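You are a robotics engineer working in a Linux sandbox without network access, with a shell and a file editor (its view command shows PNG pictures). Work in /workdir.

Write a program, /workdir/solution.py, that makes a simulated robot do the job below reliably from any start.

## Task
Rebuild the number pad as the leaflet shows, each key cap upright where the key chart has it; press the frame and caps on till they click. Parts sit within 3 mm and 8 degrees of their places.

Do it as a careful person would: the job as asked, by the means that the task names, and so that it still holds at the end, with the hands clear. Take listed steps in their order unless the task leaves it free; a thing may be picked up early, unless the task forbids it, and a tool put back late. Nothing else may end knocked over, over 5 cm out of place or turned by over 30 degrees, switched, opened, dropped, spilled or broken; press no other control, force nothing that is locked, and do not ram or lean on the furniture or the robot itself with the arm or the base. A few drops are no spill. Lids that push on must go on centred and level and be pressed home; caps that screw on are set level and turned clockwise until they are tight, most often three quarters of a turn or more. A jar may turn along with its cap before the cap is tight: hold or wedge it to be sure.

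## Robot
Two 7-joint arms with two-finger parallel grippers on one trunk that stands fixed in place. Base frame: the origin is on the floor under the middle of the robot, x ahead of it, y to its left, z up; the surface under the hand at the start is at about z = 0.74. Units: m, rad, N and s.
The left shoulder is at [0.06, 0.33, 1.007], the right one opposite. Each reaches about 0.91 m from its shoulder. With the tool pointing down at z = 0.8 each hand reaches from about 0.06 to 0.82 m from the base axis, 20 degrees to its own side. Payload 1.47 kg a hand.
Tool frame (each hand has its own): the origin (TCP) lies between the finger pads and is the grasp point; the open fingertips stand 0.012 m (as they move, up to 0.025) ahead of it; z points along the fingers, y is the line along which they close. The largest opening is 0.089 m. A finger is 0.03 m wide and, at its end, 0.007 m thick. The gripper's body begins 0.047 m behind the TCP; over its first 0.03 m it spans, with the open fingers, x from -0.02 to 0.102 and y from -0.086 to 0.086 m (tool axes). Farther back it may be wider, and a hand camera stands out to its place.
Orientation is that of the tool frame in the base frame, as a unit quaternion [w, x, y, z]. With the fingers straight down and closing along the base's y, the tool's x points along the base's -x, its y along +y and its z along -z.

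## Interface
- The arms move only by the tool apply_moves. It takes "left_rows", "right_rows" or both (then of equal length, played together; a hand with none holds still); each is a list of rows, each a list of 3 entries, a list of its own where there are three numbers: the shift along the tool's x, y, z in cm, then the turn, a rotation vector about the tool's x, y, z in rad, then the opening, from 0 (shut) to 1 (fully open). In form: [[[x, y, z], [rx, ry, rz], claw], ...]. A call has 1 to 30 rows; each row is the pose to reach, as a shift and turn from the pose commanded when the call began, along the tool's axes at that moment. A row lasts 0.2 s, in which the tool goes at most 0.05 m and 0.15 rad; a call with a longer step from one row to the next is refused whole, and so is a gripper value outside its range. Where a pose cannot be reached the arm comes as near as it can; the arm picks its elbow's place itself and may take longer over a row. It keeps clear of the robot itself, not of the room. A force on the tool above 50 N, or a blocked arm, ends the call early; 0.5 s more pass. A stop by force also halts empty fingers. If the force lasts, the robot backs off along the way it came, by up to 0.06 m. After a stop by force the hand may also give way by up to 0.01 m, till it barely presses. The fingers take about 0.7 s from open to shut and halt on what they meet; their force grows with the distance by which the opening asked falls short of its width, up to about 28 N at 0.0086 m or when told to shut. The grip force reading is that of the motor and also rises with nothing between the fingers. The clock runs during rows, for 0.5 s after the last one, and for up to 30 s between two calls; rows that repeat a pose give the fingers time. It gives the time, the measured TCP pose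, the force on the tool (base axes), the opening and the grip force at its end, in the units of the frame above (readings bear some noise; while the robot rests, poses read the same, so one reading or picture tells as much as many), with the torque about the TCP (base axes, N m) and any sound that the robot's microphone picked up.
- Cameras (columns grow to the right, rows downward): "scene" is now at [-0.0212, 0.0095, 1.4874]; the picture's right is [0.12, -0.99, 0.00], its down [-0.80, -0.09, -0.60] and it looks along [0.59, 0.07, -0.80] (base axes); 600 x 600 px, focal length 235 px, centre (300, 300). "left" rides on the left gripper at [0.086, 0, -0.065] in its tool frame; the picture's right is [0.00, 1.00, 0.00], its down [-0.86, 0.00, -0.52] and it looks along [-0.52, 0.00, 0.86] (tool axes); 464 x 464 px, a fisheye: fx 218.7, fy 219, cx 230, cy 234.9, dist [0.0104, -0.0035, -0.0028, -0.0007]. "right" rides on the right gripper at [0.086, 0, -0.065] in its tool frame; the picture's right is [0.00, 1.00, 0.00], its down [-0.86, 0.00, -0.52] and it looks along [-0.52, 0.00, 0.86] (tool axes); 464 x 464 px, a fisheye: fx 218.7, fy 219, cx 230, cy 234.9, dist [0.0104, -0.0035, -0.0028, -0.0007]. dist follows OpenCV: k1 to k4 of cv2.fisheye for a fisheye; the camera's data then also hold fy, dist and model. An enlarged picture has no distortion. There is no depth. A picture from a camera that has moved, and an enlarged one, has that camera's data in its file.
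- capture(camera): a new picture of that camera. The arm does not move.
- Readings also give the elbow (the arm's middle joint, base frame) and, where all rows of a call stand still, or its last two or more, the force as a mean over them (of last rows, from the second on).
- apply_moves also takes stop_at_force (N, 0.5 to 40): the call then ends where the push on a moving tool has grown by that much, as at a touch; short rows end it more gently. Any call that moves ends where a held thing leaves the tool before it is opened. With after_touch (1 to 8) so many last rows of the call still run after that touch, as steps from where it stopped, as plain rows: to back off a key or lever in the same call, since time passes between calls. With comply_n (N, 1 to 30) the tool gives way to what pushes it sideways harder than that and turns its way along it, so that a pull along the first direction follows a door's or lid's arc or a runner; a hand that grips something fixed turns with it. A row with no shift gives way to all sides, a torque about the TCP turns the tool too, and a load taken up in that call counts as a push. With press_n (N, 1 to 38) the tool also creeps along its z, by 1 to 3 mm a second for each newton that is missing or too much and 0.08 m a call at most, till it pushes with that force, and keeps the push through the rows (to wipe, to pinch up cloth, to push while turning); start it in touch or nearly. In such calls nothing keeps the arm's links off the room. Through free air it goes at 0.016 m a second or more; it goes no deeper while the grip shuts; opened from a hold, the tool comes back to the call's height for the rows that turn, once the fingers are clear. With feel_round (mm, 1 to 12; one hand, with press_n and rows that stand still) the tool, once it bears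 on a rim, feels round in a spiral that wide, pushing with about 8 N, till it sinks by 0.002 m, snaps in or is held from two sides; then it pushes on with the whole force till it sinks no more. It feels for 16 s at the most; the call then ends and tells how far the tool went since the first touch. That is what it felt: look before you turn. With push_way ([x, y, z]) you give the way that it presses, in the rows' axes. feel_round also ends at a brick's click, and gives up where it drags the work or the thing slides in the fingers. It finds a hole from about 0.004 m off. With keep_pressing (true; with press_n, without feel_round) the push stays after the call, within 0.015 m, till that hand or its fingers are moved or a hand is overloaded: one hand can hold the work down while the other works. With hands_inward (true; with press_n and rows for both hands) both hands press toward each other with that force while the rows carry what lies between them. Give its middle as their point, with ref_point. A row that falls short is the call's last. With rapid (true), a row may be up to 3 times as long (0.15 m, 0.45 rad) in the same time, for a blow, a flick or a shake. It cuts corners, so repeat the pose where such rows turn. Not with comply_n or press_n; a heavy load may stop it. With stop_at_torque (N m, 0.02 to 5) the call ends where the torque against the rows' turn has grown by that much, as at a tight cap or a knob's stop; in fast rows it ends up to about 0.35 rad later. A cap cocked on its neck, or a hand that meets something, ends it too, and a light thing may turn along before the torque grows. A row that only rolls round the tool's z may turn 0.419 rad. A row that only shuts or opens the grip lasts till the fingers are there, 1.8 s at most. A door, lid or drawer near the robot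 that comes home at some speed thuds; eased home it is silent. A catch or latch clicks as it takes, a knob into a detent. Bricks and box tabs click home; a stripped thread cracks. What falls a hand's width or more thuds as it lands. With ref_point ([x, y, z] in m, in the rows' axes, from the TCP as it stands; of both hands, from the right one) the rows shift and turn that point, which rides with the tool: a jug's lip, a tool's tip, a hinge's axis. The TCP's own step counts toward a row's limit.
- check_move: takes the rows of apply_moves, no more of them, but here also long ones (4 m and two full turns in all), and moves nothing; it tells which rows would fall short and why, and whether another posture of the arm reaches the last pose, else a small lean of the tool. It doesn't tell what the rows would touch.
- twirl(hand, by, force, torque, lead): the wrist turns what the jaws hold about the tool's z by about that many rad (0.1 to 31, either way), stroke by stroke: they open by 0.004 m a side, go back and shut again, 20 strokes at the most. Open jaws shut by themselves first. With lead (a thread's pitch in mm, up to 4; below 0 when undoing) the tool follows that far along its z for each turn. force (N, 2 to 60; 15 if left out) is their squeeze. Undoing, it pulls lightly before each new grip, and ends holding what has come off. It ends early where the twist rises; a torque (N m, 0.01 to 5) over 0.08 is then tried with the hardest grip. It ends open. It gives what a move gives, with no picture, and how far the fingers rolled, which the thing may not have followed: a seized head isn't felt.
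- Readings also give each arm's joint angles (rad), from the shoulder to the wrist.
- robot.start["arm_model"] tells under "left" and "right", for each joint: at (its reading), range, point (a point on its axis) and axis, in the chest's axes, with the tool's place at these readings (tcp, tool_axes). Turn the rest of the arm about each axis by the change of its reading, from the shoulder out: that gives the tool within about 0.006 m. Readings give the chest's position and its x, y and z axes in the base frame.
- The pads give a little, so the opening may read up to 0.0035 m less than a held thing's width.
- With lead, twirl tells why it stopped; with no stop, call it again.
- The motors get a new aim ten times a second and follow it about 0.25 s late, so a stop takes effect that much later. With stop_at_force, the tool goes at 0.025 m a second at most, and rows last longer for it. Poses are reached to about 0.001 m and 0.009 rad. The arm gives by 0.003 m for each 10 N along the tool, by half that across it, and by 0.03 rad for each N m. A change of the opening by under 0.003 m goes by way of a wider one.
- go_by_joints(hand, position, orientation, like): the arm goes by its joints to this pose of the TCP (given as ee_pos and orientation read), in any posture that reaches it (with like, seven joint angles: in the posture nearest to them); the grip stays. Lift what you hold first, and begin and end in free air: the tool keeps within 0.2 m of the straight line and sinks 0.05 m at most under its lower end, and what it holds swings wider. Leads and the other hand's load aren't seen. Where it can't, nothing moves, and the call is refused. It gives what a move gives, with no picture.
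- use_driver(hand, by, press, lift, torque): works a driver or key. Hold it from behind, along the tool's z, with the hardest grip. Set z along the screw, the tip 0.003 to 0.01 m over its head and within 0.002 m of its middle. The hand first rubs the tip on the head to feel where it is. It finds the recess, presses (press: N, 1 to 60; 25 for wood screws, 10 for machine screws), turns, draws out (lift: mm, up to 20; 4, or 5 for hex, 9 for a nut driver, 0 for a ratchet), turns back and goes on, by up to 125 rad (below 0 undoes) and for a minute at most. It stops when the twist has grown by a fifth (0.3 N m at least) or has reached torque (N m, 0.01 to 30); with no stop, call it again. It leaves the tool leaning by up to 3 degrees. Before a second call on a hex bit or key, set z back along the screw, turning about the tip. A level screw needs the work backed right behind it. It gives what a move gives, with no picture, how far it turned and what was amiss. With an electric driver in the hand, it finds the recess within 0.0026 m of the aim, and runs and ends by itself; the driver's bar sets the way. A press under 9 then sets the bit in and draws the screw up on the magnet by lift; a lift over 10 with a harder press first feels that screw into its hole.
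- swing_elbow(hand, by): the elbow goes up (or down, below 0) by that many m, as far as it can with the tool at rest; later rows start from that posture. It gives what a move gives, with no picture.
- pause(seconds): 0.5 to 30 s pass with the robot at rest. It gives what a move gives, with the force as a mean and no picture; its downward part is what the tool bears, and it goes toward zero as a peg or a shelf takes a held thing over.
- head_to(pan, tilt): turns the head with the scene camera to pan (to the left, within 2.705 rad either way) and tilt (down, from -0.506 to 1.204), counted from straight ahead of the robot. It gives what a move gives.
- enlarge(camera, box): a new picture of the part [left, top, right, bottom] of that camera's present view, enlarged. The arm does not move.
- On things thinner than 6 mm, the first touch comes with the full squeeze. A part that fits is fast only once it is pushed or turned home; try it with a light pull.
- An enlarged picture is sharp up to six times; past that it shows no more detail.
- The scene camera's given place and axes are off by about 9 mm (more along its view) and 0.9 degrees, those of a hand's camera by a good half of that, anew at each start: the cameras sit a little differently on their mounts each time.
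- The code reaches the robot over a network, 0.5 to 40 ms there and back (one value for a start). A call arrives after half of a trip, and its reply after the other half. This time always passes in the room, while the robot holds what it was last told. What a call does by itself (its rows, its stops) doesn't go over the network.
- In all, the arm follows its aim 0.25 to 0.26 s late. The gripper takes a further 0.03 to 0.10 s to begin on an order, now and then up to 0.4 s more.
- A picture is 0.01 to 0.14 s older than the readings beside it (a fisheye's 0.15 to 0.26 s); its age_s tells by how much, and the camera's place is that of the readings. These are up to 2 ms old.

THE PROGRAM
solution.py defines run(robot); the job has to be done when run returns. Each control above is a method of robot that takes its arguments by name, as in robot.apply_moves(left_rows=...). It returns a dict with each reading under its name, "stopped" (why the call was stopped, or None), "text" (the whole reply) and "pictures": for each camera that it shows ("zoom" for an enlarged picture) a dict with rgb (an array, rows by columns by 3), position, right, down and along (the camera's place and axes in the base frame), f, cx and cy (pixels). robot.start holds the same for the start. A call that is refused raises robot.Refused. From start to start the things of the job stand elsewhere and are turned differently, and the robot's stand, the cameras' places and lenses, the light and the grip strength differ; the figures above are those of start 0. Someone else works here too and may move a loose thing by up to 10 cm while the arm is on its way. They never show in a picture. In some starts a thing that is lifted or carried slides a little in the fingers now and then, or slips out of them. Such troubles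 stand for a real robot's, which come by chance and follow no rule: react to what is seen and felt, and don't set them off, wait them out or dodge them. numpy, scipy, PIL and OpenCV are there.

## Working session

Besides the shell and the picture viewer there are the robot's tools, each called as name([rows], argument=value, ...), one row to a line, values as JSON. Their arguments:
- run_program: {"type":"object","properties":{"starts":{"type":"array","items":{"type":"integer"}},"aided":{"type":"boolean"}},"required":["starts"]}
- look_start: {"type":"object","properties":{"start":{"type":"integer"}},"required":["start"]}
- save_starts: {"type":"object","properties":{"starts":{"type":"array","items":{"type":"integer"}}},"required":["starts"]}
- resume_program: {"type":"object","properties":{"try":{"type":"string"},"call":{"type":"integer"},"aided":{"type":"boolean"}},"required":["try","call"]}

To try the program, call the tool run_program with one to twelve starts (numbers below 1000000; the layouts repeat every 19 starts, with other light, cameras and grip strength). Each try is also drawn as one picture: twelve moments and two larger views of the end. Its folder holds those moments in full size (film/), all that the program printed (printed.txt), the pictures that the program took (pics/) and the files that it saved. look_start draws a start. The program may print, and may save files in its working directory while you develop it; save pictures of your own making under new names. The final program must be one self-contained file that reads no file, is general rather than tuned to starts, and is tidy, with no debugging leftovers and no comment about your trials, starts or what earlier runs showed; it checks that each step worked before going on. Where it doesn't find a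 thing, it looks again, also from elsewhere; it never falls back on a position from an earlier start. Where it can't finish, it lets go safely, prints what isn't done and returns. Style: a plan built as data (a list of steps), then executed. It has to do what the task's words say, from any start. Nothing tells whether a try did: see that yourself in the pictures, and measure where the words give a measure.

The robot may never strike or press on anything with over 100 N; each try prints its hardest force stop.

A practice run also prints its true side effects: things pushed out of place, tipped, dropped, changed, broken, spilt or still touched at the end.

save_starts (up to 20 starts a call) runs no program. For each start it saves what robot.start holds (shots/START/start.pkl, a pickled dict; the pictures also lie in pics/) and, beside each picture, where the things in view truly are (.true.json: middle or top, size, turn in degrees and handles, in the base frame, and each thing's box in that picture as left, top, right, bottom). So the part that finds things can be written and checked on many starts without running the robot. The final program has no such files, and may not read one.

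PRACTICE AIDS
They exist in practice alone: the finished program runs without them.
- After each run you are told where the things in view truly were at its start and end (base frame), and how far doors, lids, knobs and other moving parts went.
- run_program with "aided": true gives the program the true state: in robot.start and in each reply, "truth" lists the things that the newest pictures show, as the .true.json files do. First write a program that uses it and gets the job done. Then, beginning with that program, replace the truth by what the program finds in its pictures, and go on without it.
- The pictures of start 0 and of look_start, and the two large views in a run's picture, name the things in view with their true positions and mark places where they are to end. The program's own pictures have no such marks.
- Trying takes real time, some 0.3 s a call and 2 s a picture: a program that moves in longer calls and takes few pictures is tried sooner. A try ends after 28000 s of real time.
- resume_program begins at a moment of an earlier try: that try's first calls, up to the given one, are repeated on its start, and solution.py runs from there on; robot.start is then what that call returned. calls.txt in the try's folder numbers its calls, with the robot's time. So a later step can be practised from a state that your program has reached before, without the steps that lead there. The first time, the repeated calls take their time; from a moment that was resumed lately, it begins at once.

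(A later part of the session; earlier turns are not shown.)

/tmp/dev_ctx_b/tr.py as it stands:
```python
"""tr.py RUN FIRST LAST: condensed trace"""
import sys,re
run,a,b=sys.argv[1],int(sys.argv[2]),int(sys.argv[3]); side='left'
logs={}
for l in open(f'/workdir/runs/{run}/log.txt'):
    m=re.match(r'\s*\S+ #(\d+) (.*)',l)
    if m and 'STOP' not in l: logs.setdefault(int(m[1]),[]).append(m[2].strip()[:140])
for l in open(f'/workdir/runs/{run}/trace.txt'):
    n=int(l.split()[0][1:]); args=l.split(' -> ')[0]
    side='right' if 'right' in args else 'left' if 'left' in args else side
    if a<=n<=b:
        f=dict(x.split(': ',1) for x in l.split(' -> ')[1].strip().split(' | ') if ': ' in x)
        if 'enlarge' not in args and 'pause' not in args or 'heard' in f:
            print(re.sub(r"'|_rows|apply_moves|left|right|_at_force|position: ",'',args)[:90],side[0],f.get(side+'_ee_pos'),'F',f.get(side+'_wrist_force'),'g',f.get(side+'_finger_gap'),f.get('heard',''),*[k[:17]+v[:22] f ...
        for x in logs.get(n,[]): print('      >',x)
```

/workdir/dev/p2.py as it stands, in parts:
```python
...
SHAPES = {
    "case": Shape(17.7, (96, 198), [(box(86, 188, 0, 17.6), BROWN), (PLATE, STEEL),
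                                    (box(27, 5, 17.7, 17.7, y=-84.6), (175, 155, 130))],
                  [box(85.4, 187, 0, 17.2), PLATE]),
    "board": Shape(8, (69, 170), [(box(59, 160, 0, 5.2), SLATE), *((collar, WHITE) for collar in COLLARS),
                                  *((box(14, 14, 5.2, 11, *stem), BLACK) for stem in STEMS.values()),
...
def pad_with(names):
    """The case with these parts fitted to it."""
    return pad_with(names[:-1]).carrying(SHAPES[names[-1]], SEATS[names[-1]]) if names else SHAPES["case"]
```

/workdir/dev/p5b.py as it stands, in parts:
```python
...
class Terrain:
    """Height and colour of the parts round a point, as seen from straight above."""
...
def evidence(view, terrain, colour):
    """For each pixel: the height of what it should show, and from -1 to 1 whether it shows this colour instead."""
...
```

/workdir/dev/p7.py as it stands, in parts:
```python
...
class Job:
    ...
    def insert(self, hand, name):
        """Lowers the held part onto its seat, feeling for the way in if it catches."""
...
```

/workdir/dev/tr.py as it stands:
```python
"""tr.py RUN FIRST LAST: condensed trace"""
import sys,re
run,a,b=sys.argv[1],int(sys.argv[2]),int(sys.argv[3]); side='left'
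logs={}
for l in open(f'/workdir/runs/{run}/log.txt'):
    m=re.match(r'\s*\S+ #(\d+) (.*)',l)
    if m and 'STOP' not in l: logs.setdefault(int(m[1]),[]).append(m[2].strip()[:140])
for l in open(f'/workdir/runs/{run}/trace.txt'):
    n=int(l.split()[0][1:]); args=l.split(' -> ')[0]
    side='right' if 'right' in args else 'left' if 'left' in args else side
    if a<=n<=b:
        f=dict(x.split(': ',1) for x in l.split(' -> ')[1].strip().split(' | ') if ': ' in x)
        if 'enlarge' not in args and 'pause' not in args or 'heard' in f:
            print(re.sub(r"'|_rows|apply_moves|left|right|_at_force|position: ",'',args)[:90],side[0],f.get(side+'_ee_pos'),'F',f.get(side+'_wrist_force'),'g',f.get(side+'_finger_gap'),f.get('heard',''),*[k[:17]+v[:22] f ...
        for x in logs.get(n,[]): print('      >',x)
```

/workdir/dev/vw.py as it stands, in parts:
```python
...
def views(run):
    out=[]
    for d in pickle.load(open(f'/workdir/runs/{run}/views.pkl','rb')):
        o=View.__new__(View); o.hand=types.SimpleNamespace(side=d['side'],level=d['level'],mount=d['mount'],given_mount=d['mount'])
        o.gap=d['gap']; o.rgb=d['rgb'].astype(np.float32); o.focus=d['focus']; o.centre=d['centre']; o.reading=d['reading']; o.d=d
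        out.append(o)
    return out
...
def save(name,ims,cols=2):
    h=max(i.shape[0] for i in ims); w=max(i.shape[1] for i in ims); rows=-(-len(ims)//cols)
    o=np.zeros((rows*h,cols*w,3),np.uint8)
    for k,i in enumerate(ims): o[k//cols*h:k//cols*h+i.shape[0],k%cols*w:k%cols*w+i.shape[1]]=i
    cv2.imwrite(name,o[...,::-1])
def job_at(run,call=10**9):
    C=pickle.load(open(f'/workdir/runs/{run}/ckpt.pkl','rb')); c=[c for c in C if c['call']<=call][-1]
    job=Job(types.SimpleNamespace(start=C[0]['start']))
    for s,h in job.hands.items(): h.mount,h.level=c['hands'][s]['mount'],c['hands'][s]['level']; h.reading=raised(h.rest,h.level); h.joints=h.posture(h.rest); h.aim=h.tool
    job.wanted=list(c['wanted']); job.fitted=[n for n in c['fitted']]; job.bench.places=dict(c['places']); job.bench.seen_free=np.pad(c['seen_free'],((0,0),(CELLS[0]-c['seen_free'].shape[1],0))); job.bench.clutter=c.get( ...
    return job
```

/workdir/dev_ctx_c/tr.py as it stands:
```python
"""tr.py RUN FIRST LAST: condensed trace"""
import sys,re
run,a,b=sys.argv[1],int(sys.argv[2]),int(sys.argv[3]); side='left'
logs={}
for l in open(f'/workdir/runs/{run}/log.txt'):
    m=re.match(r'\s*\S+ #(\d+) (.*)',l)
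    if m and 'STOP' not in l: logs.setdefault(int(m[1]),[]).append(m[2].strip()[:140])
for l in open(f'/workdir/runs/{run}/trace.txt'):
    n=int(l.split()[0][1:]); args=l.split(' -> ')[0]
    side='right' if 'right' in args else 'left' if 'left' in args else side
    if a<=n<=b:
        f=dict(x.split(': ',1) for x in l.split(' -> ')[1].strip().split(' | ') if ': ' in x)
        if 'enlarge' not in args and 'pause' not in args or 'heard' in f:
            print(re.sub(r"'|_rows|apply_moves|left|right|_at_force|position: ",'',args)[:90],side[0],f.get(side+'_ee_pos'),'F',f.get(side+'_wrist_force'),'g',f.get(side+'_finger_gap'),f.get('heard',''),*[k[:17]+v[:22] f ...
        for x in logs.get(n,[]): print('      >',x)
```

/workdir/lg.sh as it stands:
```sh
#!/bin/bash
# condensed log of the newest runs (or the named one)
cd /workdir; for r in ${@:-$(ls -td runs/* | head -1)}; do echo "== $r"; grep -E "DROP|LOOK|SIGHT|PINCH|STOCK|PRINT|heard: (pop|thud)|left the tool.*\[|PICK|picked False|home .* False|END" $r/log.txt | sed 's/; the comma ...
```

```bash
cd /workdir; ./lg.sh runs/035_start63 | cut -c1-190 | head -60; grep -n -A45 'PICK frame' runs/035_start63/log.txt | cut -c1-200 | head -90
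```

```text
== runs/035_start63
  26.8 #20   STOCK missing [] odd []
 183.1 #132   STOCK missing [] odd [[475.0, 335.0], [701.0, 512.0]]
 192.0 #138 PICK 7 left cost 1.1 rank 0.2 final [526.  -29.1]
 217.5 #157 PICK 2 left cost 0.7 rank 0.0 stage [532.4  61.5]
 242.0 #175 PICK + right cost 1.5 rank 0.0 final [692.6 -85.4]
 270.0 #198     apply_moves STOP stopped in row 5 (right hand): the force on the tool changed by as much as was asked; the commanded pose now l ['heard: thud']
 274.0 #202 PICK case right cost 1.5 rank 0.6 stage [657.4   9.8]
 306.1 #228 PICK board left cost 0.7 rank 0.0 final [670.4 120.4]
 333.0 #255 PICK frame left cost 0.5 rank 0.0 final [641.1 239.6]
 345.1 #264 PRINT Trouble while trying to press the frame on: frame has slipped out of the fingers.
 346.8 #266     apply_moves STOP stopped in row 1 (left hand): the held thing left the tool []
 410.6 #305   STOCK missing [] odd []
 433.1 #324   LOOK frame 4 views size [60. 60.] score -0.19 [-229.4   -8.7   12.5] tilt 0 err [ 2.2 -0.4  0.5] true tilt 0
 460.4 #340   LOOK frame 4 views size [160. 160.] score -0.20 [-301.6   57.4   62.8] tilt 30 err [77.5 62.2 50.8] true tilt 0
 487.3 #356   LOOK frame 4 views size [60. 60.] score -0.34 [-280.7   -4.8   55.6] tilt 25 err [13.1 49.9 43.6] true tilt 0
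 487.3 #356 PRINT Trouble while trying to press the frame on: nothing is seen of frame.
 550.4 #395   STOCK missing [] odd []
 573.0 #414   LOOK frame 4 views size [60. 60.] score -0.19 [-229.6   -8.7   12.5] tilt 0 err [ 2.5 -0.3  0.5] true tilt 0
 601.6 #430   LOOK frame 4 views size [160. 160.] score -0.20 [-229.2   -9.3   12.6] tilt 0 err [ 1.8 -0.6  0.6] true tilt 0
 629.5 #446   LOOK frame 4 views size [60. 60.] score -0.36 [-273.7  -31.2   63.2] tilt 31 err [-13.8  46.4  51.2] true tilt 0
 629.5 #446 PRINT Trouble while trying to press the frame on: nothing is seen of frame.
 699.0 #485   STOCK missing [] odd []
 721.5 #504   LOOK frame 4 views size [60. 60.] score -0.19 [-229.6   -8.8   12.5] tilt 0 err [ 2.3 -0.3  0.5] true tilt 0
 748.4 #520   LOOK frame 4 views size [160. 160.] score -0.14 [-343.8   29.7   58.7] tilt 28 err [ 56.  107.6  46.7] true tilt 0
 776.8 #536   LOOK frame 4 views size [60. 60.] score -0.04 [-378.4   69.6   15.2] tilt 1 err [100.1 136.5   3.2] true tilt 0
 776.8 #536 PRINT Trouble while trying to press the frame on: nothing is seen of frame.
 838.5 #575   STOCK missing [] odd []
 861.2 #594   LOOK frame 4 views size [60. 60.] score -0.19 [-229.2   -9.1   12.6] tilt 0 err [ 2.1 -0.6  0.6] true tilt 0
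 889.7 #610   LOOK frame 4 views size [160. 160.] score -0.05 [-357.2   56.6   48.1] tilt 20 err [ 84.5 117.2  36.1] true tilt 0
 918.7 #626   LOOK frame 4 views size [60. 60.] score -0.02 [-378.2   74.5   39.5] tilt 15 err [105.1 135.6  27.5] true tilt 0
 918.7 #626 PRINT Trouble while trying to press the frame on: nothing is seen of frame.
 995.8 #666   STOCK missing [] odd []
1018.5 #685   LOOK frame 4 views size [60. 60.] score -0.19 [-229.3   -9.2   12.5] tilt 0 err [ 1.9 -0.5  0.5] true tilt 0
1047.5 #701   LOOK frame 4 views size [160. 160.] score -0.15 [-312.5  -49.8   63. ] tilt 31 err [-26.9  87.4  51. ] true tilt 0
1074.6 #717   LOOK frame 4 views size [60. 60.] score -0.03 [-359.4    4.    18.5] tilt 7 err [ 32.7 126.6   6.5] true tilt 0
1074.6 #717 PRINT Trouble while trying to press the frame on: nothing is seen of frame.
1144.4 #757   STOCK missing [] odd []
1166.0 #775   LOOK frame 4 views size [60. 60.] score -0.20 [-229.2   -9.4   12.5] tilt 0 err [ 2.  -0.5  0.5] true tilt 0
1194.4 #791   LOOK frame 4 views size [160. 160.] score -0.08 [-334.3   75.7   61.2] tilt 29 err [100.8  92.   49.2] true tilt 0
1221.9 #807   LOOK frame 4 views size [60. 60.] score -0.01 [-368.2   80.7   27.8] tilt 18 err [110.4 124.8  15.8] true tilt 0
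1221.9 #807 PRINT Trouble while trying to press the frame on: nothing is seen of frame.
1277.8 #843   STOCK missing [] odd []
1300.2 #862   LOOK frame 4 views size [60. 60.] score -0.19 [-229.2   -8.5   12.5] tilt 0 err [ 2.3 -0.5  0.5] true tilt 0
1327.5 #878   LOOK frame 4 views size [160. 160.] score -0.19 [-331.7    4.4   17.4] tilt 2 err [28.8 99.3  5.4] true tilt 0
1356.9 #894   LOOK frame 4 views size [60. 60.] score -0.03 [-357.4    7.7   13.7] tilt 0 err [ 35.6 124.3   1.7] true tilt 0
1356.9 #894 PRINT Trouble while trying to press the frame on: nothing is seen of frame.
1369.3 #898 PRINT Not done: press the frame on; press on the cap 7; press on the cap 8; press on the cap 9; press on the cap 4; press on the cap 5; press on the cap 6; press o
1369.3 #898 END real 1842
66: 333.0 #255 PICK frame left cost 0.5 rank 0.0 final [641.1 239.6]
67- 336.2 #258     rec ['frame'] [641.1 239.6] ('frame', 1.74, array([ 0.7, -0.1,  0. , -0. ,  0. , -0. ])) grain 0.51
68- 345.1 #264 PRINT Trouble while trying to press the frame on: frame has slipped out of the fingers.
69- 345.1 #264 RECOVER
70- 346.8 #266     apply_moves STOP stopped in row 1 (left hand): the held thing left the tool; the commanded pose is now the measured one []
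71- 354.2 #274     rec ['case'] [618.6  10.6] ('case', 1.79, array([-0.7,  1.3, -0. , -0. ,  0. ,  1.3])) grain 0.68
72- 354.2 #275     rec ['frame'] [640.  239.8] ('frame', 1.71, array([-0.3,  0.7, -0. , -0. ,  0. ,  1.7])) grain 0.64
73- 354.2 #276     rec ['7', '8'] [ 679.8 -116. ] ('+', 1.11, array([ -2.4,   9.7,  -0. ,  -0. ,  -0. , -86. ])) grain 0.19
74- 354.2 #277     rec ['7', '8'] [ 418.4 -107.3] ('4', 1.15, array([  2.2,   5. ,   0. ,  -0. ,   0. , -17.7])) grain 0.22
75- 354.2 #278     rec ['7', '8'] [761.3 -89.1] ('1', 1.17, array([  -2.1,    4.2,   -0. ,    0. ,   -0. , -178. ])) grain 0.22
76- 354.2 #279     rec ['7', '8'] [592.5 -85. ] ('3', 1.16, array([  0.1,   4.9,   0. ,   0. ,   0. , 148.2])) grain 0.20
77- 354.2 #280     rec ['7', '8'] [488.6 -73.4] ('7', 1.17, array([ 1.8,  5. , -0. , -0. ,  0. , 48.8])) grain 0.20
78- 354.2 #281     rec ['7', '8'] [458.6  65.1] ('9', 1.17, array([  2.7,   2.8,   0. ,  -0. ,  -0. , -67.8])) grain 0.20
79- 354.2 #282     rec ['7', '8'] [472.7 102.7] ('6', 1.16, array([ 2.5,  2.3,  0. , -0. , -0. , -1.8])) grain 0.21
80- 354.2 #283     rec ['7', '8'] [529.7 109.9] ('2', 1.15, array([ 0.8,  1.4,  0. , -0. , -0. , -6.3])) grain 0.21
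81- 354.2 #284     rec ['7', '8'] [165.9 349.6] None grain 0.25
82- 354.2 #285     rec ['7', '8'] [166.2 396.2] None grain 0.26
83- 354.2 #286     rec ['7', '8'] [752.8 412.3] None grain 0.27
84- 354.2 #287     rec ['7', '8'] [164.4 431.5] None grain 0.26
85- 354.2 #288     rec ['7', '8'] [339.1 488.2] None grain 0.37
86- 354.2 #289     rec ['7', '8'] [540.2 512.7] None grain 0.28
87- 391.3 #294     rec ['7', '8'] [ 491.2 -295.6] ('ENTER', 1.11, array([ 2.1,  4.3, -0. , -0. , -0. ,  3.8])) grain 0.32
88- 391.3 #295     rec ['7', '8'] [ 580.5 -247.8] ('DEL', 1.12, array([ 1. ,  3.6,  0. ,  0. ,  0. , 67.2])) grain 0.20
89- 391.3 #296     rec ['7', '8'] [ 485.1 -194.8] ('5', 1.17, array([ 1.8,  2.9,  0. , -0. , -0. , -8.5])) grain 0.20
90- 391.3 #297     rec ['7', '8'] [ 642.5 -181.2] ('8', 1.14, array([ -0.8,   2.6,   0. ,   0. ,   0. , -94.1])) grain 0.20
91- 391.3 #298     rec ['7', '8'] [ 540.  -122.8] ('0', 1.16, array([  0.6,   1.1,   0. ,  -0. ,  -0. , 107.9])) grain 0.21
92- 410.6 #305   STOCK missing [] odd []
93- 433.1 #324   LOOK frame 4 views size [60. 60.] score -0.19 [-229.4   -8.7   12.5] tilt 0 err [ 2.2 -0.4  0.5] true tilt 0
94- 460.4 #340   LOOK frame 4 views size [160. 160.] score -0.20 [-301.6   57.4   62.8] tilt 30 err [77.5 62.2 50.8] true tilt 0
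95- 487.3 #356   LOOK frame 4 views size [60. 60.] score -0.34 [-280.7   -4.8   55.6] tilt 25 err [13.1 49.9 43.6] true tilt 0
96- 487.3 #356 PRINT Trouble while trying to press the frame on: nothing is seen of frame.
97- 487.3 #356 RECOVER
98- 499.2 #363     rec ['case'] [618.2  11. ] ('case', 1.81, array([-0.3,  1.5, -0. , -0. ,  0. ,  1.2])) grain 0.68
99- 499.2 #364     rec ['frame'] [639.6 240.2] ('frame', 1.73, array([ 0. ,  0.9, -0. ,  0. ,  0. ,  1.7])) grain 0.64
100- 499.2 #365     rec ['7', '8'] [ 679.8 -116. ] ('+', 1.12, array([ -2.5,   9.6,  -0. ,   0. ,  -0. , -86.1])) grain 0.19
101- 499.2 #366     rec ['7', '8'] [ 417.6 -108.4] ('4', 1.16, array([  2.8,   5.9,  -0. ,  -0. ,   0. , -17.3])) grain 0.23
102- 499.2 #367     rec ['7', '8'] [761.5 -89.8] ('1', 1.17, array([  -2.3,    4.8,   -0. ,    0. ,   -0. , -177.9])) grain 0.21
103- 499.2 #368     rec ['7', '8'] [592.3 -85. ] ('3', 1.16, array([  0.2,   4.9,   0. ,   0. ,   0. , 148.4])) grain 0.20
104- 499.2 #369     rec ['7', '8'] [488.5 -72.8] ('7', 1.17, array([ 1.8,  4.3, -0. , -0. ,  0. , 48.9])) grain 0.19
105- 499.2 #370     rec ['7', '8'] [458.4  65.2] ('9', 1.16, array([  2.6,   2.6,   0. ,  -0. ,   0. , -68.3])) grain 0.20
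106- 499.2 #371     rec ['7', '8'] [472.7 102.7] ('6', 1.14, array([ 2.4,  2.2,  0. , -0. , -0. , -1.7])) grain 0.21
107- 499.2 #372     rec ['7', '8'] [529.5 110.1] ('2', 1.16, array([ 0.9,  1.1, -0. , -0. , -0. , -6.5])) grain 0.21
108- 499.2 #373     rec ['7', '8'] [165.7 261.7] None grain 0.24
109- 499.2 #374     rec ['7', '8'] [193.8 263.8] None grain 0.24
110- 499.2 #375     rec ['7', '8'] [167.5 280. ] None grain 0.24
111- 499.2 #376     rec ['7', '8'] [186.6 349.6] None grain 0.25
```

```bash
cd /workdir && ./lg.sh runs/035_start61 | grep -v PICK | cut -c1-190 | head -110; cat dev/vw.py
```

```text
== runs/035_start61
  25.8 #19   STOCK missing [] odd []
 180.6 #126   STOCK missing [] odd [[200.0, 338.0], [636.0, 505.0]]
 202.6 #142 DROP board big [  6.5 -30.3]
 207.7 #147 PRINT Trouble while trying to set the switch board on the case's pegs: forced drop.
 303.8 #213   STOCK missing [] odd []
 326.8 #232   LOOK board 4 views size [60. 60.] score 0.40 [  6.3 -29.3  30.4] tilt 3 err [1.7 0.8 1.4] true tilt 4
 348.6 #248   LOOK board 4 views size [60. 60.] score 0.43 [  7.8 -33.1  29.7] tilt 4 err [-2.1 -0.8  0.7] true tilt 4
 348.6 #248   SIGHT board False
 403.9 #287   LOOK board 4 views size [60. 60.] score 0.96 [-99.2 -76.5   9.1] tilt 0 err [-2.4 -1.6  3.1] true tilt 0
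 403.9 #287   SIGHT board True
 465.9 #324   STOCK missing [] odd []
 610.1 #437 DROP 7 pad [ 10.4 -11.2]
 616.1 #442 PRINT Trouble while trying to press on the cap 7: forced drop.
 758.1 #522   STOCK missing ['7'] odd [[477.0, 35.0]]
 803.4 #549   LOOK 7 4 views size [60. 60.] score 0.62 [ -46.3 -115.1    6.6] tilt 179 err [ 0.6 -0.6  0.6] true tilt 180
 829.5 #565   LOOK 7 4 views size [60. 60.] score 0.62 [ -46.6 -115.9    7.8] tilt 168 err [-0.2 -0.3  1.8] true tilt 180
 829.5 #565   SIGHT 7 False
 829.5 #565   PINCH 7 right cost 10.0 open 28 lean -0.25 lay 1.00 then tilt 108 spot [470.  80.]
 906.2 #613   LOOK 7 4 views size [60. 60.] score 0.55 [ -91.1 -125.     8.5] tilt 104 err [-0.3  0.2 -0.5] true tilt 106
 906.2 #613   SIGHT 7 False
 906.2 #613   PINCH 7 left cost 5.7 open 28 lean -0.25 lay 1.05 then tilt 30 spot [460.  80.]
 953.9 #639   LOOK 7 4 views size [60. 60.] score -0.41 [-102.1 -187.4   12.2] tilt 80 err [-42.6  85.3   6.2] true tilt 0
 953.9 #639 PRINT Trouble while trying to press on the cap 7: nothing is seen of 7.
1111.1 #716   STOCK missing ['7'] odd [[495.0, 152.0]]
1155.2 #742   LOOK 7 4 views size [60. 60.] score 0.49 [-161.3  -97.7    8.8] tilt 95 err [ 0.2  0.3 -0.2] true tilt 96
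1182.4 #758   LOOK 7 4 views size [60. 60.] score 0.49 [-161.2  -97.8    8.8] tilt 97 err [ 0.1  0.1 -0.2] true tilt 96
1182.4 #758   SIGHT 7 False
1182.4 #758   PINCH 7 left cost 5.4 open 28 lean -0.25 lay 1.05 then tilt 22 spot [490. 150.]
1245.8 #795   LOOK 7 4 views size [60. 60.] score 0.71 [-161.  -104.5    6.6] tilt 0 err [ 0.4 -0.1  0.6] true tilt 0
1245.8 #795   SIGHT 7 True
1323.6 #833   STOCK missing [] odd []
1511.7 #1000 DROP 5 side [66.4 -6.1]
1516.8 #1005 PRINT Trouble while trying to press on the cap 5: forced drop.
1632.9 #1082   STOCK missing ['5'] odd [[582.0, -66.0]]
1667.0 #1104   LOOK 5 4 views size [60. 60.] score 0.54 [ 55.5 -13.6   8.5] tilt 103 err [ 0.1  0.4 -0.5] true tilt 106
1689.3 #1120   LOOK 5 4 views size [60. 60.] score 0.54 [ 55.7 -13.9   8.5] tilt 103 err [-0.2  0.3 -0.5] true tilt 106
1689.3 #1120   SIGHT 5 False
1689.3 #1120   PINCH 5 right cost 11.0 open 29 lean 0.25 lay 0.00 then tilt 89 spot [ 540. -150.]
1738.6 #1150   LOOK 5 4 views size [60. 60.] score 0.57 [140.1 -53.9   9.1] tilt 95 err [-0.2 -0.1  0.1] true tilt 96
1738.6 #1150   SIGHT 5 False
1738.6 #1150   PINCH 5 right cost 5.4 open 28 lean -0.25 lay 1.05 then tilt 20 spot [ 540. -150.]
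1796.6 #1185   LOOK 5 4 views size [60. 60.] score 0.76 [140.3 -55.3   6.7] tilt 1 err [ 0.4 -0.3  0.7] true tilt 0
1796.6 #1185   SIGHT 5 True
1849.1 #1219   STOCK missing [] odd []
1943.1 #1303     go_by_joints STOP stopped (right hand): the held thing left the tool ['heard: thud']
1943.1 #1303 PRINT Trouble while trying to press on the cap 1: stopped (right hand): the held thing left the tool.
1993.6 #1340   STOCK missing [] odd []
2015.3 #1359   LOOK 1 4 views size [60. 60.] score 0.78 [97.8 30.5  7. ] tilt 3 err [-0.4  0.   1. ] true tilt 0
2037.3 #1375   LOOK 1 4 views size [60. 60.] score 0.77 [97.9 30.6  6.8] tilt 2 err [-0.4 -0.1  0.8] true tilt 0
2037.3 #1375   SIGHT 1 True
2095.4 #1409   STOCK missing [] odd []
2214.2 #1510 DROP 3 pad [ 26.2 -15.6]
2219.1 #1515 PRINT Trouble while trying to press on the cap 3: forced drop.
2298.6 #1580   STOCK missing ['3'] odd []
2329.5 #1602   LOOK 3 4 views size [136.2 238.2] score 0.79 [ 16.7 -18.3  35.7] tilt 92 err [-0.1  0.2 -0.3] true tilt 88
2352.0 #1618   LOOK 3 4 views size [60. 60.] score 0.84 [ 17.  -18.   36.1] tilt 89 err [ 0.2 -0.   0.1] true tilt 88
2352.0 #1618   SIGHT 3 False
2352.0 #1618   PINCH 3 left cost 9.4 open 23 lean 0.75 lay 0.00 then tilt 90 spot [ 560. -110.]
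2416.9 #1661   LOOK 3 4 views size [60. 60.] score 0.52 [100.7 -35.6   8.9] tilt 95 err [-0.5 -0.7 -0.1] true tilt 96
2416.9 #1661   SIGHT 3 False
2416.9 #1661   PINCH 3 right cost 5.3 open 28 lean -0.25 lay 1.05 then tilt 21 spot [ 570. -110.]
2482.3 #1699   LOOK 3 4 views size [60. 60.] score 0.78 [100.9 -26.4   7.1] tilt 3 err [-0.3  0.   1.1] true tilt 0
2482.3 #1699   SIGHT 3 True
2530.0 #1731   STOCK missing [] odd []
2581.7 #1779     go_by_joints STOP stopped (right hand): the held thing left the tool []
2581.7 #1779 PRINT Trouble while trying to press on the cap 0: stopped (right hand): the held thing left the tool.
2621.4 #1815   STOCK missing [] odd []
2643.1 #1834   LOOK 0 4 views size [60. 60.] score 0.79 [128.2  33.1   6.9] tilt 2 err [ 0.6 -0.1  0.9] true tilt 0
2666.0 #1850   LOOK 0 4 views size [60. 60.] score 0.79 [128.3  33.1   7. ] tilt 2 err [ 0.5 -0.2  1. ] true tilt 0
2666.0 #1850   SIGHT 0 True
2705.9 #1879   STOCK missing [] odd []
2725.5 #1894 DROP 0 seat [-16.1 -43.2]
2730.3 #1899 PRINT Trouble while trying to press on the cap 0: forced drop.
2804.6 #1964   STOCK missing ['0'] odd []
2834.7 #1986   LOOK 0 4 views size [136.2 238.2] score 0.79 [-19.  -55.3  32.4] tilt 115 err [-0.1  0.1  0.4] true tilt 106
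2865.7 #2005   LOOK 0 4 views size [60. 60.] score 0.84 [-19.  -55.3  31.8] tilt 107 err [-0.1  0.1 -0.2] true tilt 106
2865.7 #2005   SIGHT 0 False
2865.7 #2005   PINCH 0 left cost 8.6 open 28 lean -0.25 lay 1.05 then tilt 32 spot [540.  90.]
2928.3 #2041   LOOK 0 4 views size [60. 60.] score 0.67 [-100.3  -55.4    6.6] tilt 1 err [-0.2  0.4  0.6] true tilt 0
2928.3 #2041   SIGHT 0 True
2966.2 #2068   STOCK missing [] odd []
3031.1 #2125 DROP + seat [  6.7 -12.2]
3036.0 #2130 PRINT Trouble while trying to press on the cap +: forced drop.
3099.2 #2191   STOCK missing ['+'] odd []
3128.5 #2213   LOOK + 4 views size [136.2 238.2] score 0.35 [  3.7 -88.2  40.4] tilt 131 err [-0.8  1.5  2.4] true tilt 180
3152.0 #2229   LOOK + 4 views size [60. 60.] score 0.48 [  4.4 -88.   42.2] tilt 72 err [-0.5  0.8  4.2] true tilt 180
3152.0 #2229   SIGHT + False
3152.0 #2229   PINCH + right cost 4.7 open 29 lean -0.25 lay 1.00 then tilt 2 spot [440. -20.]
3206.6 #2266   LOOK + 4 views size [60. 60.] score 0.04 [   8.6 -156.3    9.1] tilt 90 err [-0.9  0.5  0.1] true tilt 106
3206.6 #2266 PRINT Trouble while trying to press on the cap +: nothing is seen of +.
3280.6 #2333   STOCK missing ['+'] odd []
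3310.2 #2355   LOOK + 4 views size [136.2 238.2] score -0.00 [-15.6 -49.   29.9] tilt 1 err [-18.6  -4.3  -8.1] true tilt 0
3333.7 #2372   LOOK + 4 views size [160. 160.] score 0.07 [   8.5 -156.4    9. ] tilt 90 err [-1.   0.6  0. ] true tilt 106
3354.6 #2388   LOOK + 4 views size [60. 60.] score 0.05 [   8.5 -156.3    9.1] tilt 90 err [-0.9  0.5  0.1] true tilt 106
3354.6 #2388 PRINT Trouble while trying to press on the cap +: nothing is seen of +.
3423.0 #2452   STOCK missing ['+'] odd []
3451.8 #2474   LOOK + 4 views size [136.2 238.2] score -0.01 [-15.8 -49.9  30.2] tilt 3 err [-19.5  -4.2  -7.8] true tilt 0
3474.3 #2491   LOOK + 4 views size [160. 160.] score 0.06 [   8.5 -156.6    9.2] tilt 90 err [-1.2  0.4  0.2] true tilt 106
3496.1 #2507   LOOK + 4 views size [60. 60.] score 0.05 [   8.3 -156.2    9. ] tilt 90 err [-0.8  0.7 -0. ] true tilt 106
3496.1 #2507 PRINT Trouble while trying to press on the cap +: nothing is seen of +.
3566.5 #2575   STOCK missing ['+'] odd []
3596.2 #2597   LOOK + 4 views size [136.2 238.2] score 0.00 [-16.8 -54.7  29.9] tilt 1 err [-24.4  -3.4  -8.1] true tilt 0
3617.7 #2614   LOOK + 4 views size [160. 160.] score 0.08 [   8.4 -156.6    9. ] tilt 91 err [-1.2  0.3 -0. ] true tilt 106
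3637.7 #2630   LOOK + 4 views size [60. 60.] score 0.05 [   7.9 -156.2    9.1] tilt 90 err [-0.8  0.8  0.1] true tilt 106
3637.7 #2630 PRINT Trouble while trying to press on the cap +: nothing is seen of +.
3708.5 #2698   STOCK missing ['+'] odd []
3738.0 #2720   LOOK + 4 views size [136.2 238.2] score -0.00 [-16.1 -54.6  29.9] tilt 1 err [-24.2  -3.8  -8.1] true tilt 0
3761.0 #2737   LOOK + 4 views size [160. 160.] score 0.06 [   8.6 -156.7    9. ] tilt 90 err [-1.3  0.4  0. ] true tilt 106
3780.8 #2753   LOOK + 4 views size [60. 60.] score 0.06 [   8.3 -156.3    9.1] tilt 90 err [-0.9  0.7  0.1] true tilt 106
"""offline helpers for views.pkl of debug runs"""
import pickle,types,json,glob,sys
import numpy as np,cv2
from off import layers
g=layers('p1','p2','p3','p4','p5','p5b','p6','p7'); globals().update({k:v for k,v in g.items() if not k.startswith('__')})
np.set_printoptions(precision=2,suppress=True,linewidth=200)
def six(M): return np.r_[M[:3,3]*1000,np.degrees(turn_of(M))]
def views(run):
    out=[]
    for d in pickle.load(open(f'/workdir/runs/{run}/views.pkl','rb')):
        o=View.__new__(View); o.hand=types.SimpleNamespace(side=d['side'],level=d['level'],mount=d['mount'],given_mount=d['mount'])
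        o.gap=d['gap']; o.rgb=d['rgb'].astype(np.float32); o.focus=d['focus']; o.centre=d['centre']; o.reading=d['reading']; o.d=d
        out.append(o)
    return out
def truth(start):
    t=json.load(open(f'/workdir/shots/{start%19}/pics/000_scene.true.json')); t=t.get('things',t)
    return {n:lying(*x['centre'][:2],np.radians(x['yaw'])) for n,x in zip(['case','board','frame']+KEYS,t)}
def overlay(v,items,scale=2):
    im=cv2.resize(v.rgb.astype(np.uint8),None,fx=scale,fy=scale,interpolation=cv2.INTER_CUBIC)
    for shape,P,col in items:
        pts,_=shape.edges(mapped(inv(P),v.camera[:3,3])); l=mapped(inv(v.camera)@P,pts)
        for p in (l[:,:2]/l[:,2:]*v.focus+v.centre+0.5)*scale-0.5: cv2.circle(im,tuple(np.round(p*16).astype(int)),16,col,-1,cv2.LINE_AA,4)
    return im
def save(name,ims,cols=2):
    h=max(i.shape[0] for i in ims); w=max(i.shape[1] for i in ims); rows=-(-len(ims)//cols)
    o=np.zeros((rows*h,cols*w,3),np.uint8)
    for k,i in enumerate(ims): o[k//cols*h:k//cols*h+i.shape[0],k%cols*w:k%cols*w+i.shape[1]]=i
    cv2.imwrite(name,o[...,::-1])
def job_at(run,call=10**9):
    C=pickle.load(open(f'/workdir/runs/{run}/ckpt.pkl','rb')); c=[c for c in C if c['call']<=call][-1]
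    job=Job(types.SimpleNamespace(start=C[0]['start']))
    for s,h in job.hands.items(): h.mount,h.level=c['hands'][s]['mount'],c['hands'][s]['level']; h.reading=raised(h.rest,h.level); h.joints=h.posture(h.rest); h.aim=h.tool
    job.wanted=list(c['wanted']); job.fitted=[n for n in c['fitted']]; job.bench.places=dict(c['places']); job.bench.seen_free=np.pad(c['seen_free'],((0,0),(CELLS[0]-c['seen_free'].shape[1],0))); job.bench.clutter=c.get('clutter',job.bench.clutter); job.bench.map_room(); job.bench.shapes['case']=pad_with(tuple(job.fitted))
    return job
```

```bash
cd /workdir/dev && python3 tr.py 035_start63 256 268 | cut -c1-260; python3 tr.py 035_start63 190 200 | cut -c1-260; cat > /tmp/a.py <<'E'
import sys; sys.path.insert(0,'/workdir/dev')
from vw import *
ims=[]
for run,lo,hi,name in (('035_start63',306,324,'frame'),('035_start61',2250,2266,'+')):
    V=[v for v in views(run) if lo<=v.d['call']<=hi and 'look_round' in v.d['who']]
    job=job_at(run,hi); job.bench.places=dict(V[0].d['places']); job.fitted=V[0].d['fitted']; job.bench.shapes['case']=pad_with(tuple(job.fitted))
    mid=V[0].d['points'].mean(0); T=Terrain(job.bench,mid,name)
    ims+=[cv2.resize(v.rgb.astype(np.uint8),(380,380)) for v in V]
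    ims+=[cv2.resize(np.dstack([((evidence(v,T,SHAPES[name].colour)[1]+1)*127).astype(np.uint8)]*3),(380,380)) for v in V]
save('/tmp/a.png',ims,4)
E
python3 /tmp/a.py
```

```text
#256 go_by_joints {hand: , position: [0.6410543807058435, 0.23963433706345255, 0.884188059 l [0.6411, 0.2398, 0.8846] F [-0.8, 0.6, 0.1] g 0.0684 
      > rec ['frame'] [641.1 239.6] ('frame', 1.74, array([ 0.7, -0.1,  0. , -0. ,  0. , -0. ])) grain 0.51
#259  {: (3, [-0.01, 0.07, 8.36], [0.0, -0.0, 0.0], 1.0)} l [0.6403, 0.239, 0.8017] F [-0.6, 0.5, 0.4] g 0.0887 
#260  {: (2, [0.04, 0.0, 1.56], [-0.0, 0.001, 0.0], 1.0)} l [0.6408, 0.2386, 0.7858] F [-0.9, -0.2, -0.1] g 0.0887 
#261  {: (12, [0.01, -0.02, 2.9], [-0.0, 0.001, 0.0], 1.0), stop: 4} l [0.6411, 0.239, 0.7567] F [0.4, -0.4, 0.2] g 0.0887 
#262  {: (1, [0.0, 0.0, 0.0], [-0.0, 0.0, 0.0], 0.771)} l [0.6415, 0.2389, 0.757] F [0.3, 0.2, 0.0] g 0.086 
#264  {: (3, [-0.03, -0.0, -3.48], [-0.0, 0.0, 0.0], 0.771)} l [0.6404, 0.2398, 0.791] F [0.4, -1.0, -0.8] g 0.0688 
      > PRINT Trouble while trying to press the frame on: frame has slipped out of the fingers.
      > RECOVER
#266  {: (4, [0.01, 0.0, -5.03], [0.0, -0.0, 0.0], 0.771)} l [0.6403, 0.2395, 0.7907] F [0.4, -0.2, 0.4] g 0.0688  stopped in row 1 the held thing left th
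#268 go_by_joints {hand: , position: [0.6402987025492073, 0.23949940903655056, 0.790700861 l [0.6404, 0.2396, 0.7906] F [-0.4, -0.2, 0.7] g 0.0688 
#190  {: (1, [0.0, 0.03, -0.02], [0.004, 0.001, -0.0], 0.339)} r [0.6934, -0.0923, 0.7882] F [-0.1, -0.3, -0.3] g 0.0302 
#191  {: (1, [0.03, -0.0, -0.02], [0.001, -0.002, -0.0], 0.339)} r [0.6934, -0.0914, 0.7879] F [-0.8, 0.5, -0.4] g 0.0302 
#192  {: (7, [-0.01, 0.0, 1.67], [-0.003, -0.0, 0.001], 0.339), stop: 4} r [0.6943, -0.0924, 0.7716] F [0.3, -0.6, -0.7] g 0.0302 
#193  {: (1, [0.0, 0.0, 0.0], [0.0, 0.0, -0.0], 0.0)} r [0.6943, -0.0912, 0.7723] F [0.9, 1.0, 1.5] g 0.0163 
#195  {: (3, [-0.01, -0.05, -3.46], [0.005, 0.001, -0.0], 0.0)} r [0.6934, -0.091, 0.8067] F [1.0, -0.5, -0.5] g 0.0163 
      > picked True gap 16.3
      > set down [ 690. -110.]
#196 go_by_joints {hand: , position: [0.6900187066661406, -0.11499996500594155, 0.80653999 r [0.6889, -0.1129, 0.8067] F [0.4, 1.2, -1.5] g 0.0163 
#197  {: (7, [0.0, 0.0, 2.7], [0.0, 0.0, 0.0], 0.0), stop: 6} r [0.6904, -0.1151, 0.7791] F [-0.2, 0.7, -0.4] g 0.0163 
#198  {: (6, [0.01, -0.02, 0.88], [-0.003, -0.0, 0.001], 0.0), stop: 3} r [0.69, -0.1155, 0.7774] F [0.8, -0.5, 2.0] g 0.0 thud stopped in row 5 the force on the tool 
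#199  {: (1, [0.0, 0.0, 0.0], [-0.0, -0.0, 0.0], 0.113)} r [0.6907, -0.1154, 0.7778] F [0.9, 1.2, 2.7] g 0.0095 
```

View /tmp/a.png

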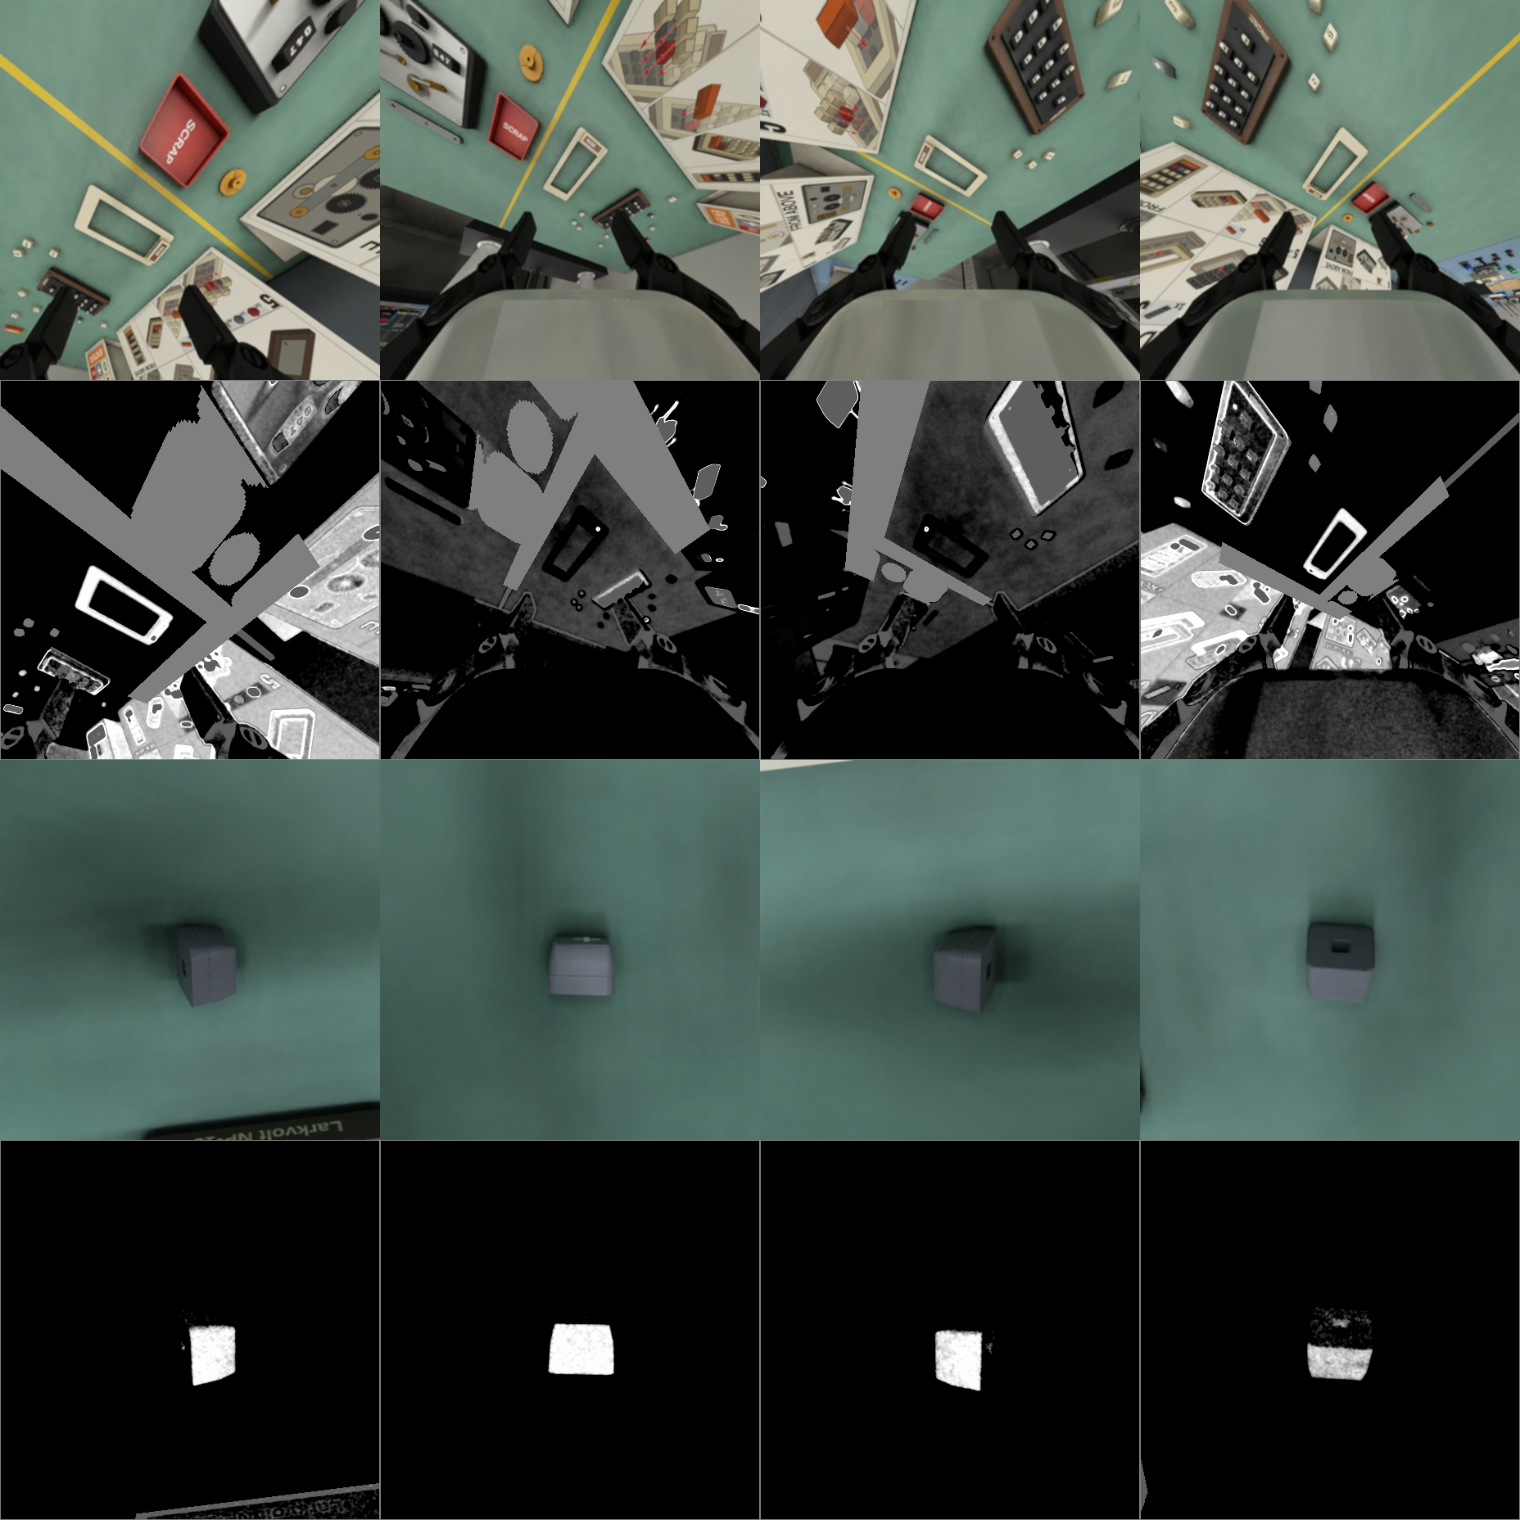

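```bash
cd /workdir && grep -E '^#(262|263|264) ' runs/035_start63/trace.txt | grep -o -E '^#[0-9]+|left_gripper_force: [0-9.]+|left_finger_gap: [0-9.]+' | tr '\n' ' '; echo; for r in 035_start59 035_start61 035_start68 033_start80; do grep -A4 -E 'PICK (frame|board|case)' runs/$r/log.txt | grep picked | head -3 | while read t c rest; do grep -E "^$c " runs/$r/trace.txt | grep -o -E '^#[0-9]+|(left|right)_gripper_force: [0-9.]+|(left|right)_finger_gap: [0-9.]+' | tr '\n' ' '; echo $r; done; done; ls dev; ls runs | tr '\n' ' '; for r in runs/*/; do [ -f $r/log.txt ] && [ -f $r/views.pkl ] && n=$(grep -c ' LOOK ' $r/log.txt) && echo -n "$r:$n "; done; df -h /workdir | tail -1
```

```text
#262 left_finger_gap: 0.086 left_gripper_force: 28.3 #263 left_finger_gap: 0.086 left_gripper_force: 28.2 #264 left_finger_gap: 0.0688 left_gripper_force: 0.1 
#148 left_finger_gap: 0.0887 left_gripper_force: 0.2 right_finger_gap: 0.0859 right_gripper_force: 28.3 035_start59
#167 left_finger_gap: 0.0887 left_gripper_force: 0.1 right_finger_gap: 0.0591 right_gripper_force: 27.5 035_start59
#298 left_finger_gap: 0.0887 left_gripper_force: 0.0 right_finger_gap: 0.0588 right_gripper_force: 28.5 035_start59
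#141 left_finger_gap: 0.059 left_gripper_force: 27.9 right_finger_gap: 0.0889 right_gripper_force: 0.2 035_start61
#259 left_finger_gap: 0.0889 left_gripper_force: 0.0 right_finger_gap: 0.0592 right_gripper_force: 27.9 035_start61
#337 left_finger_gap: 0.0889 left_gripper_force: 0.0 right_finger_gap: 0.0588 right_gripper_force: 27.4 035_start61
#139 left_finger_gap: 0.0587 left_gripper_force: 27.7 right_finger_gap: 0.089 right_gripper_force: 0.1 035_start68
#236 left_finger_gap: 0.0592 left_gripper_force: 27.9 right_finger_gap: 0.089 right_gripper_force: 0.1 035_start68
#306 left_finger_gap: 0.0592 left_gripper_force: 27.8 right_finger_gap: 0.089 right_gripper_force: 0.1 035_start68
#139 left_finger_gap: 0.0588 left_gripper_force: 22.7 right_finger_gap: 0.0889 right_gripper_force: 0.2 033_start80
#175 left_finger_gap: 0.0859 left_gripper_force: 22.8 right_finger_gap: 0.0889 right_gripper_force: 0.0 033_start80
base.py
chaos.py
dbg.py
e_drop.py
e_rec.py
ed.py
keys.pkl
legends.txt
mkres.py
mounts.pkl
off.py
p1.py
p2.py
p3.py
p4.py
p5.py
p5b.py
p6.py
p7.py
resume.py
st.py
t_collect.py
tr.py
vw.py
worlds.pkl
002_start0 003_start0 004_start0 005_start0 006_start0 007_start0 008_start0 009_start0 010_start0 011_start0 012_start21 012_start3 013_start12 013_start3 013_start4 014_start12 014_start20 014_start21 014_start3 015_start19 015_start20 015_start21 015_start22 016_start23 016_start24 016_start25 016_start26 016_start27 016_start28 016_start29 016_start3 016_start30 016_start31 016_start36 017_start23 017_start28 018_start0 019_start38 019_start39 019_start40 019_start41 019_start42 019_start43 019_start44 019_start45 019_start46 019_start47 019_start50 019_start55 020_start50 021_start50 022_start38 023_start46 024_start39 024_start42 024_start45 024_start47 024_start48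 024_start49 024_start50 024_start51 024_start52 024_start53 024_start54 024_start56 025_start51 026_start57 026_start58 026_start59 026_start60 026_start61 026_start62 026_start63 026_start64 026_start65 026_start66 026_start67 026_start68 027_start66 028_start59 028_start61 028_start63 028_start68 029_start57 029_start59 029_start61 029_start68 030_start57 030_start59 030_start61 030_start63 031_start69 031_start70 031_start71 031_start72 031_start73 031_start74 031_start75 031_start76 031_start77 031_start78 032_start79 032_start80 032_start81 032_start82 032_start83 032_start84 032_start85 032_start86 032_start87 032_start88 033_start80 034_start80 035_start59 035_start61 035_start63 035_start68 runs/030_start57/:44 runs/030_start59/:31 runs/030_start61/:11 runs/030_start63/:20 runs/031_start70/:3 runs/031_start71/:4 runs/031_start72/:2 runs/031_start76/:10 runs/031_start77/:12 runs/035_start59/:17 runs/035_start61/:46 runs/035_start63/:21 runs/035_start68/:12 /dev/vda        252G  5.7G   76G   7% /
```

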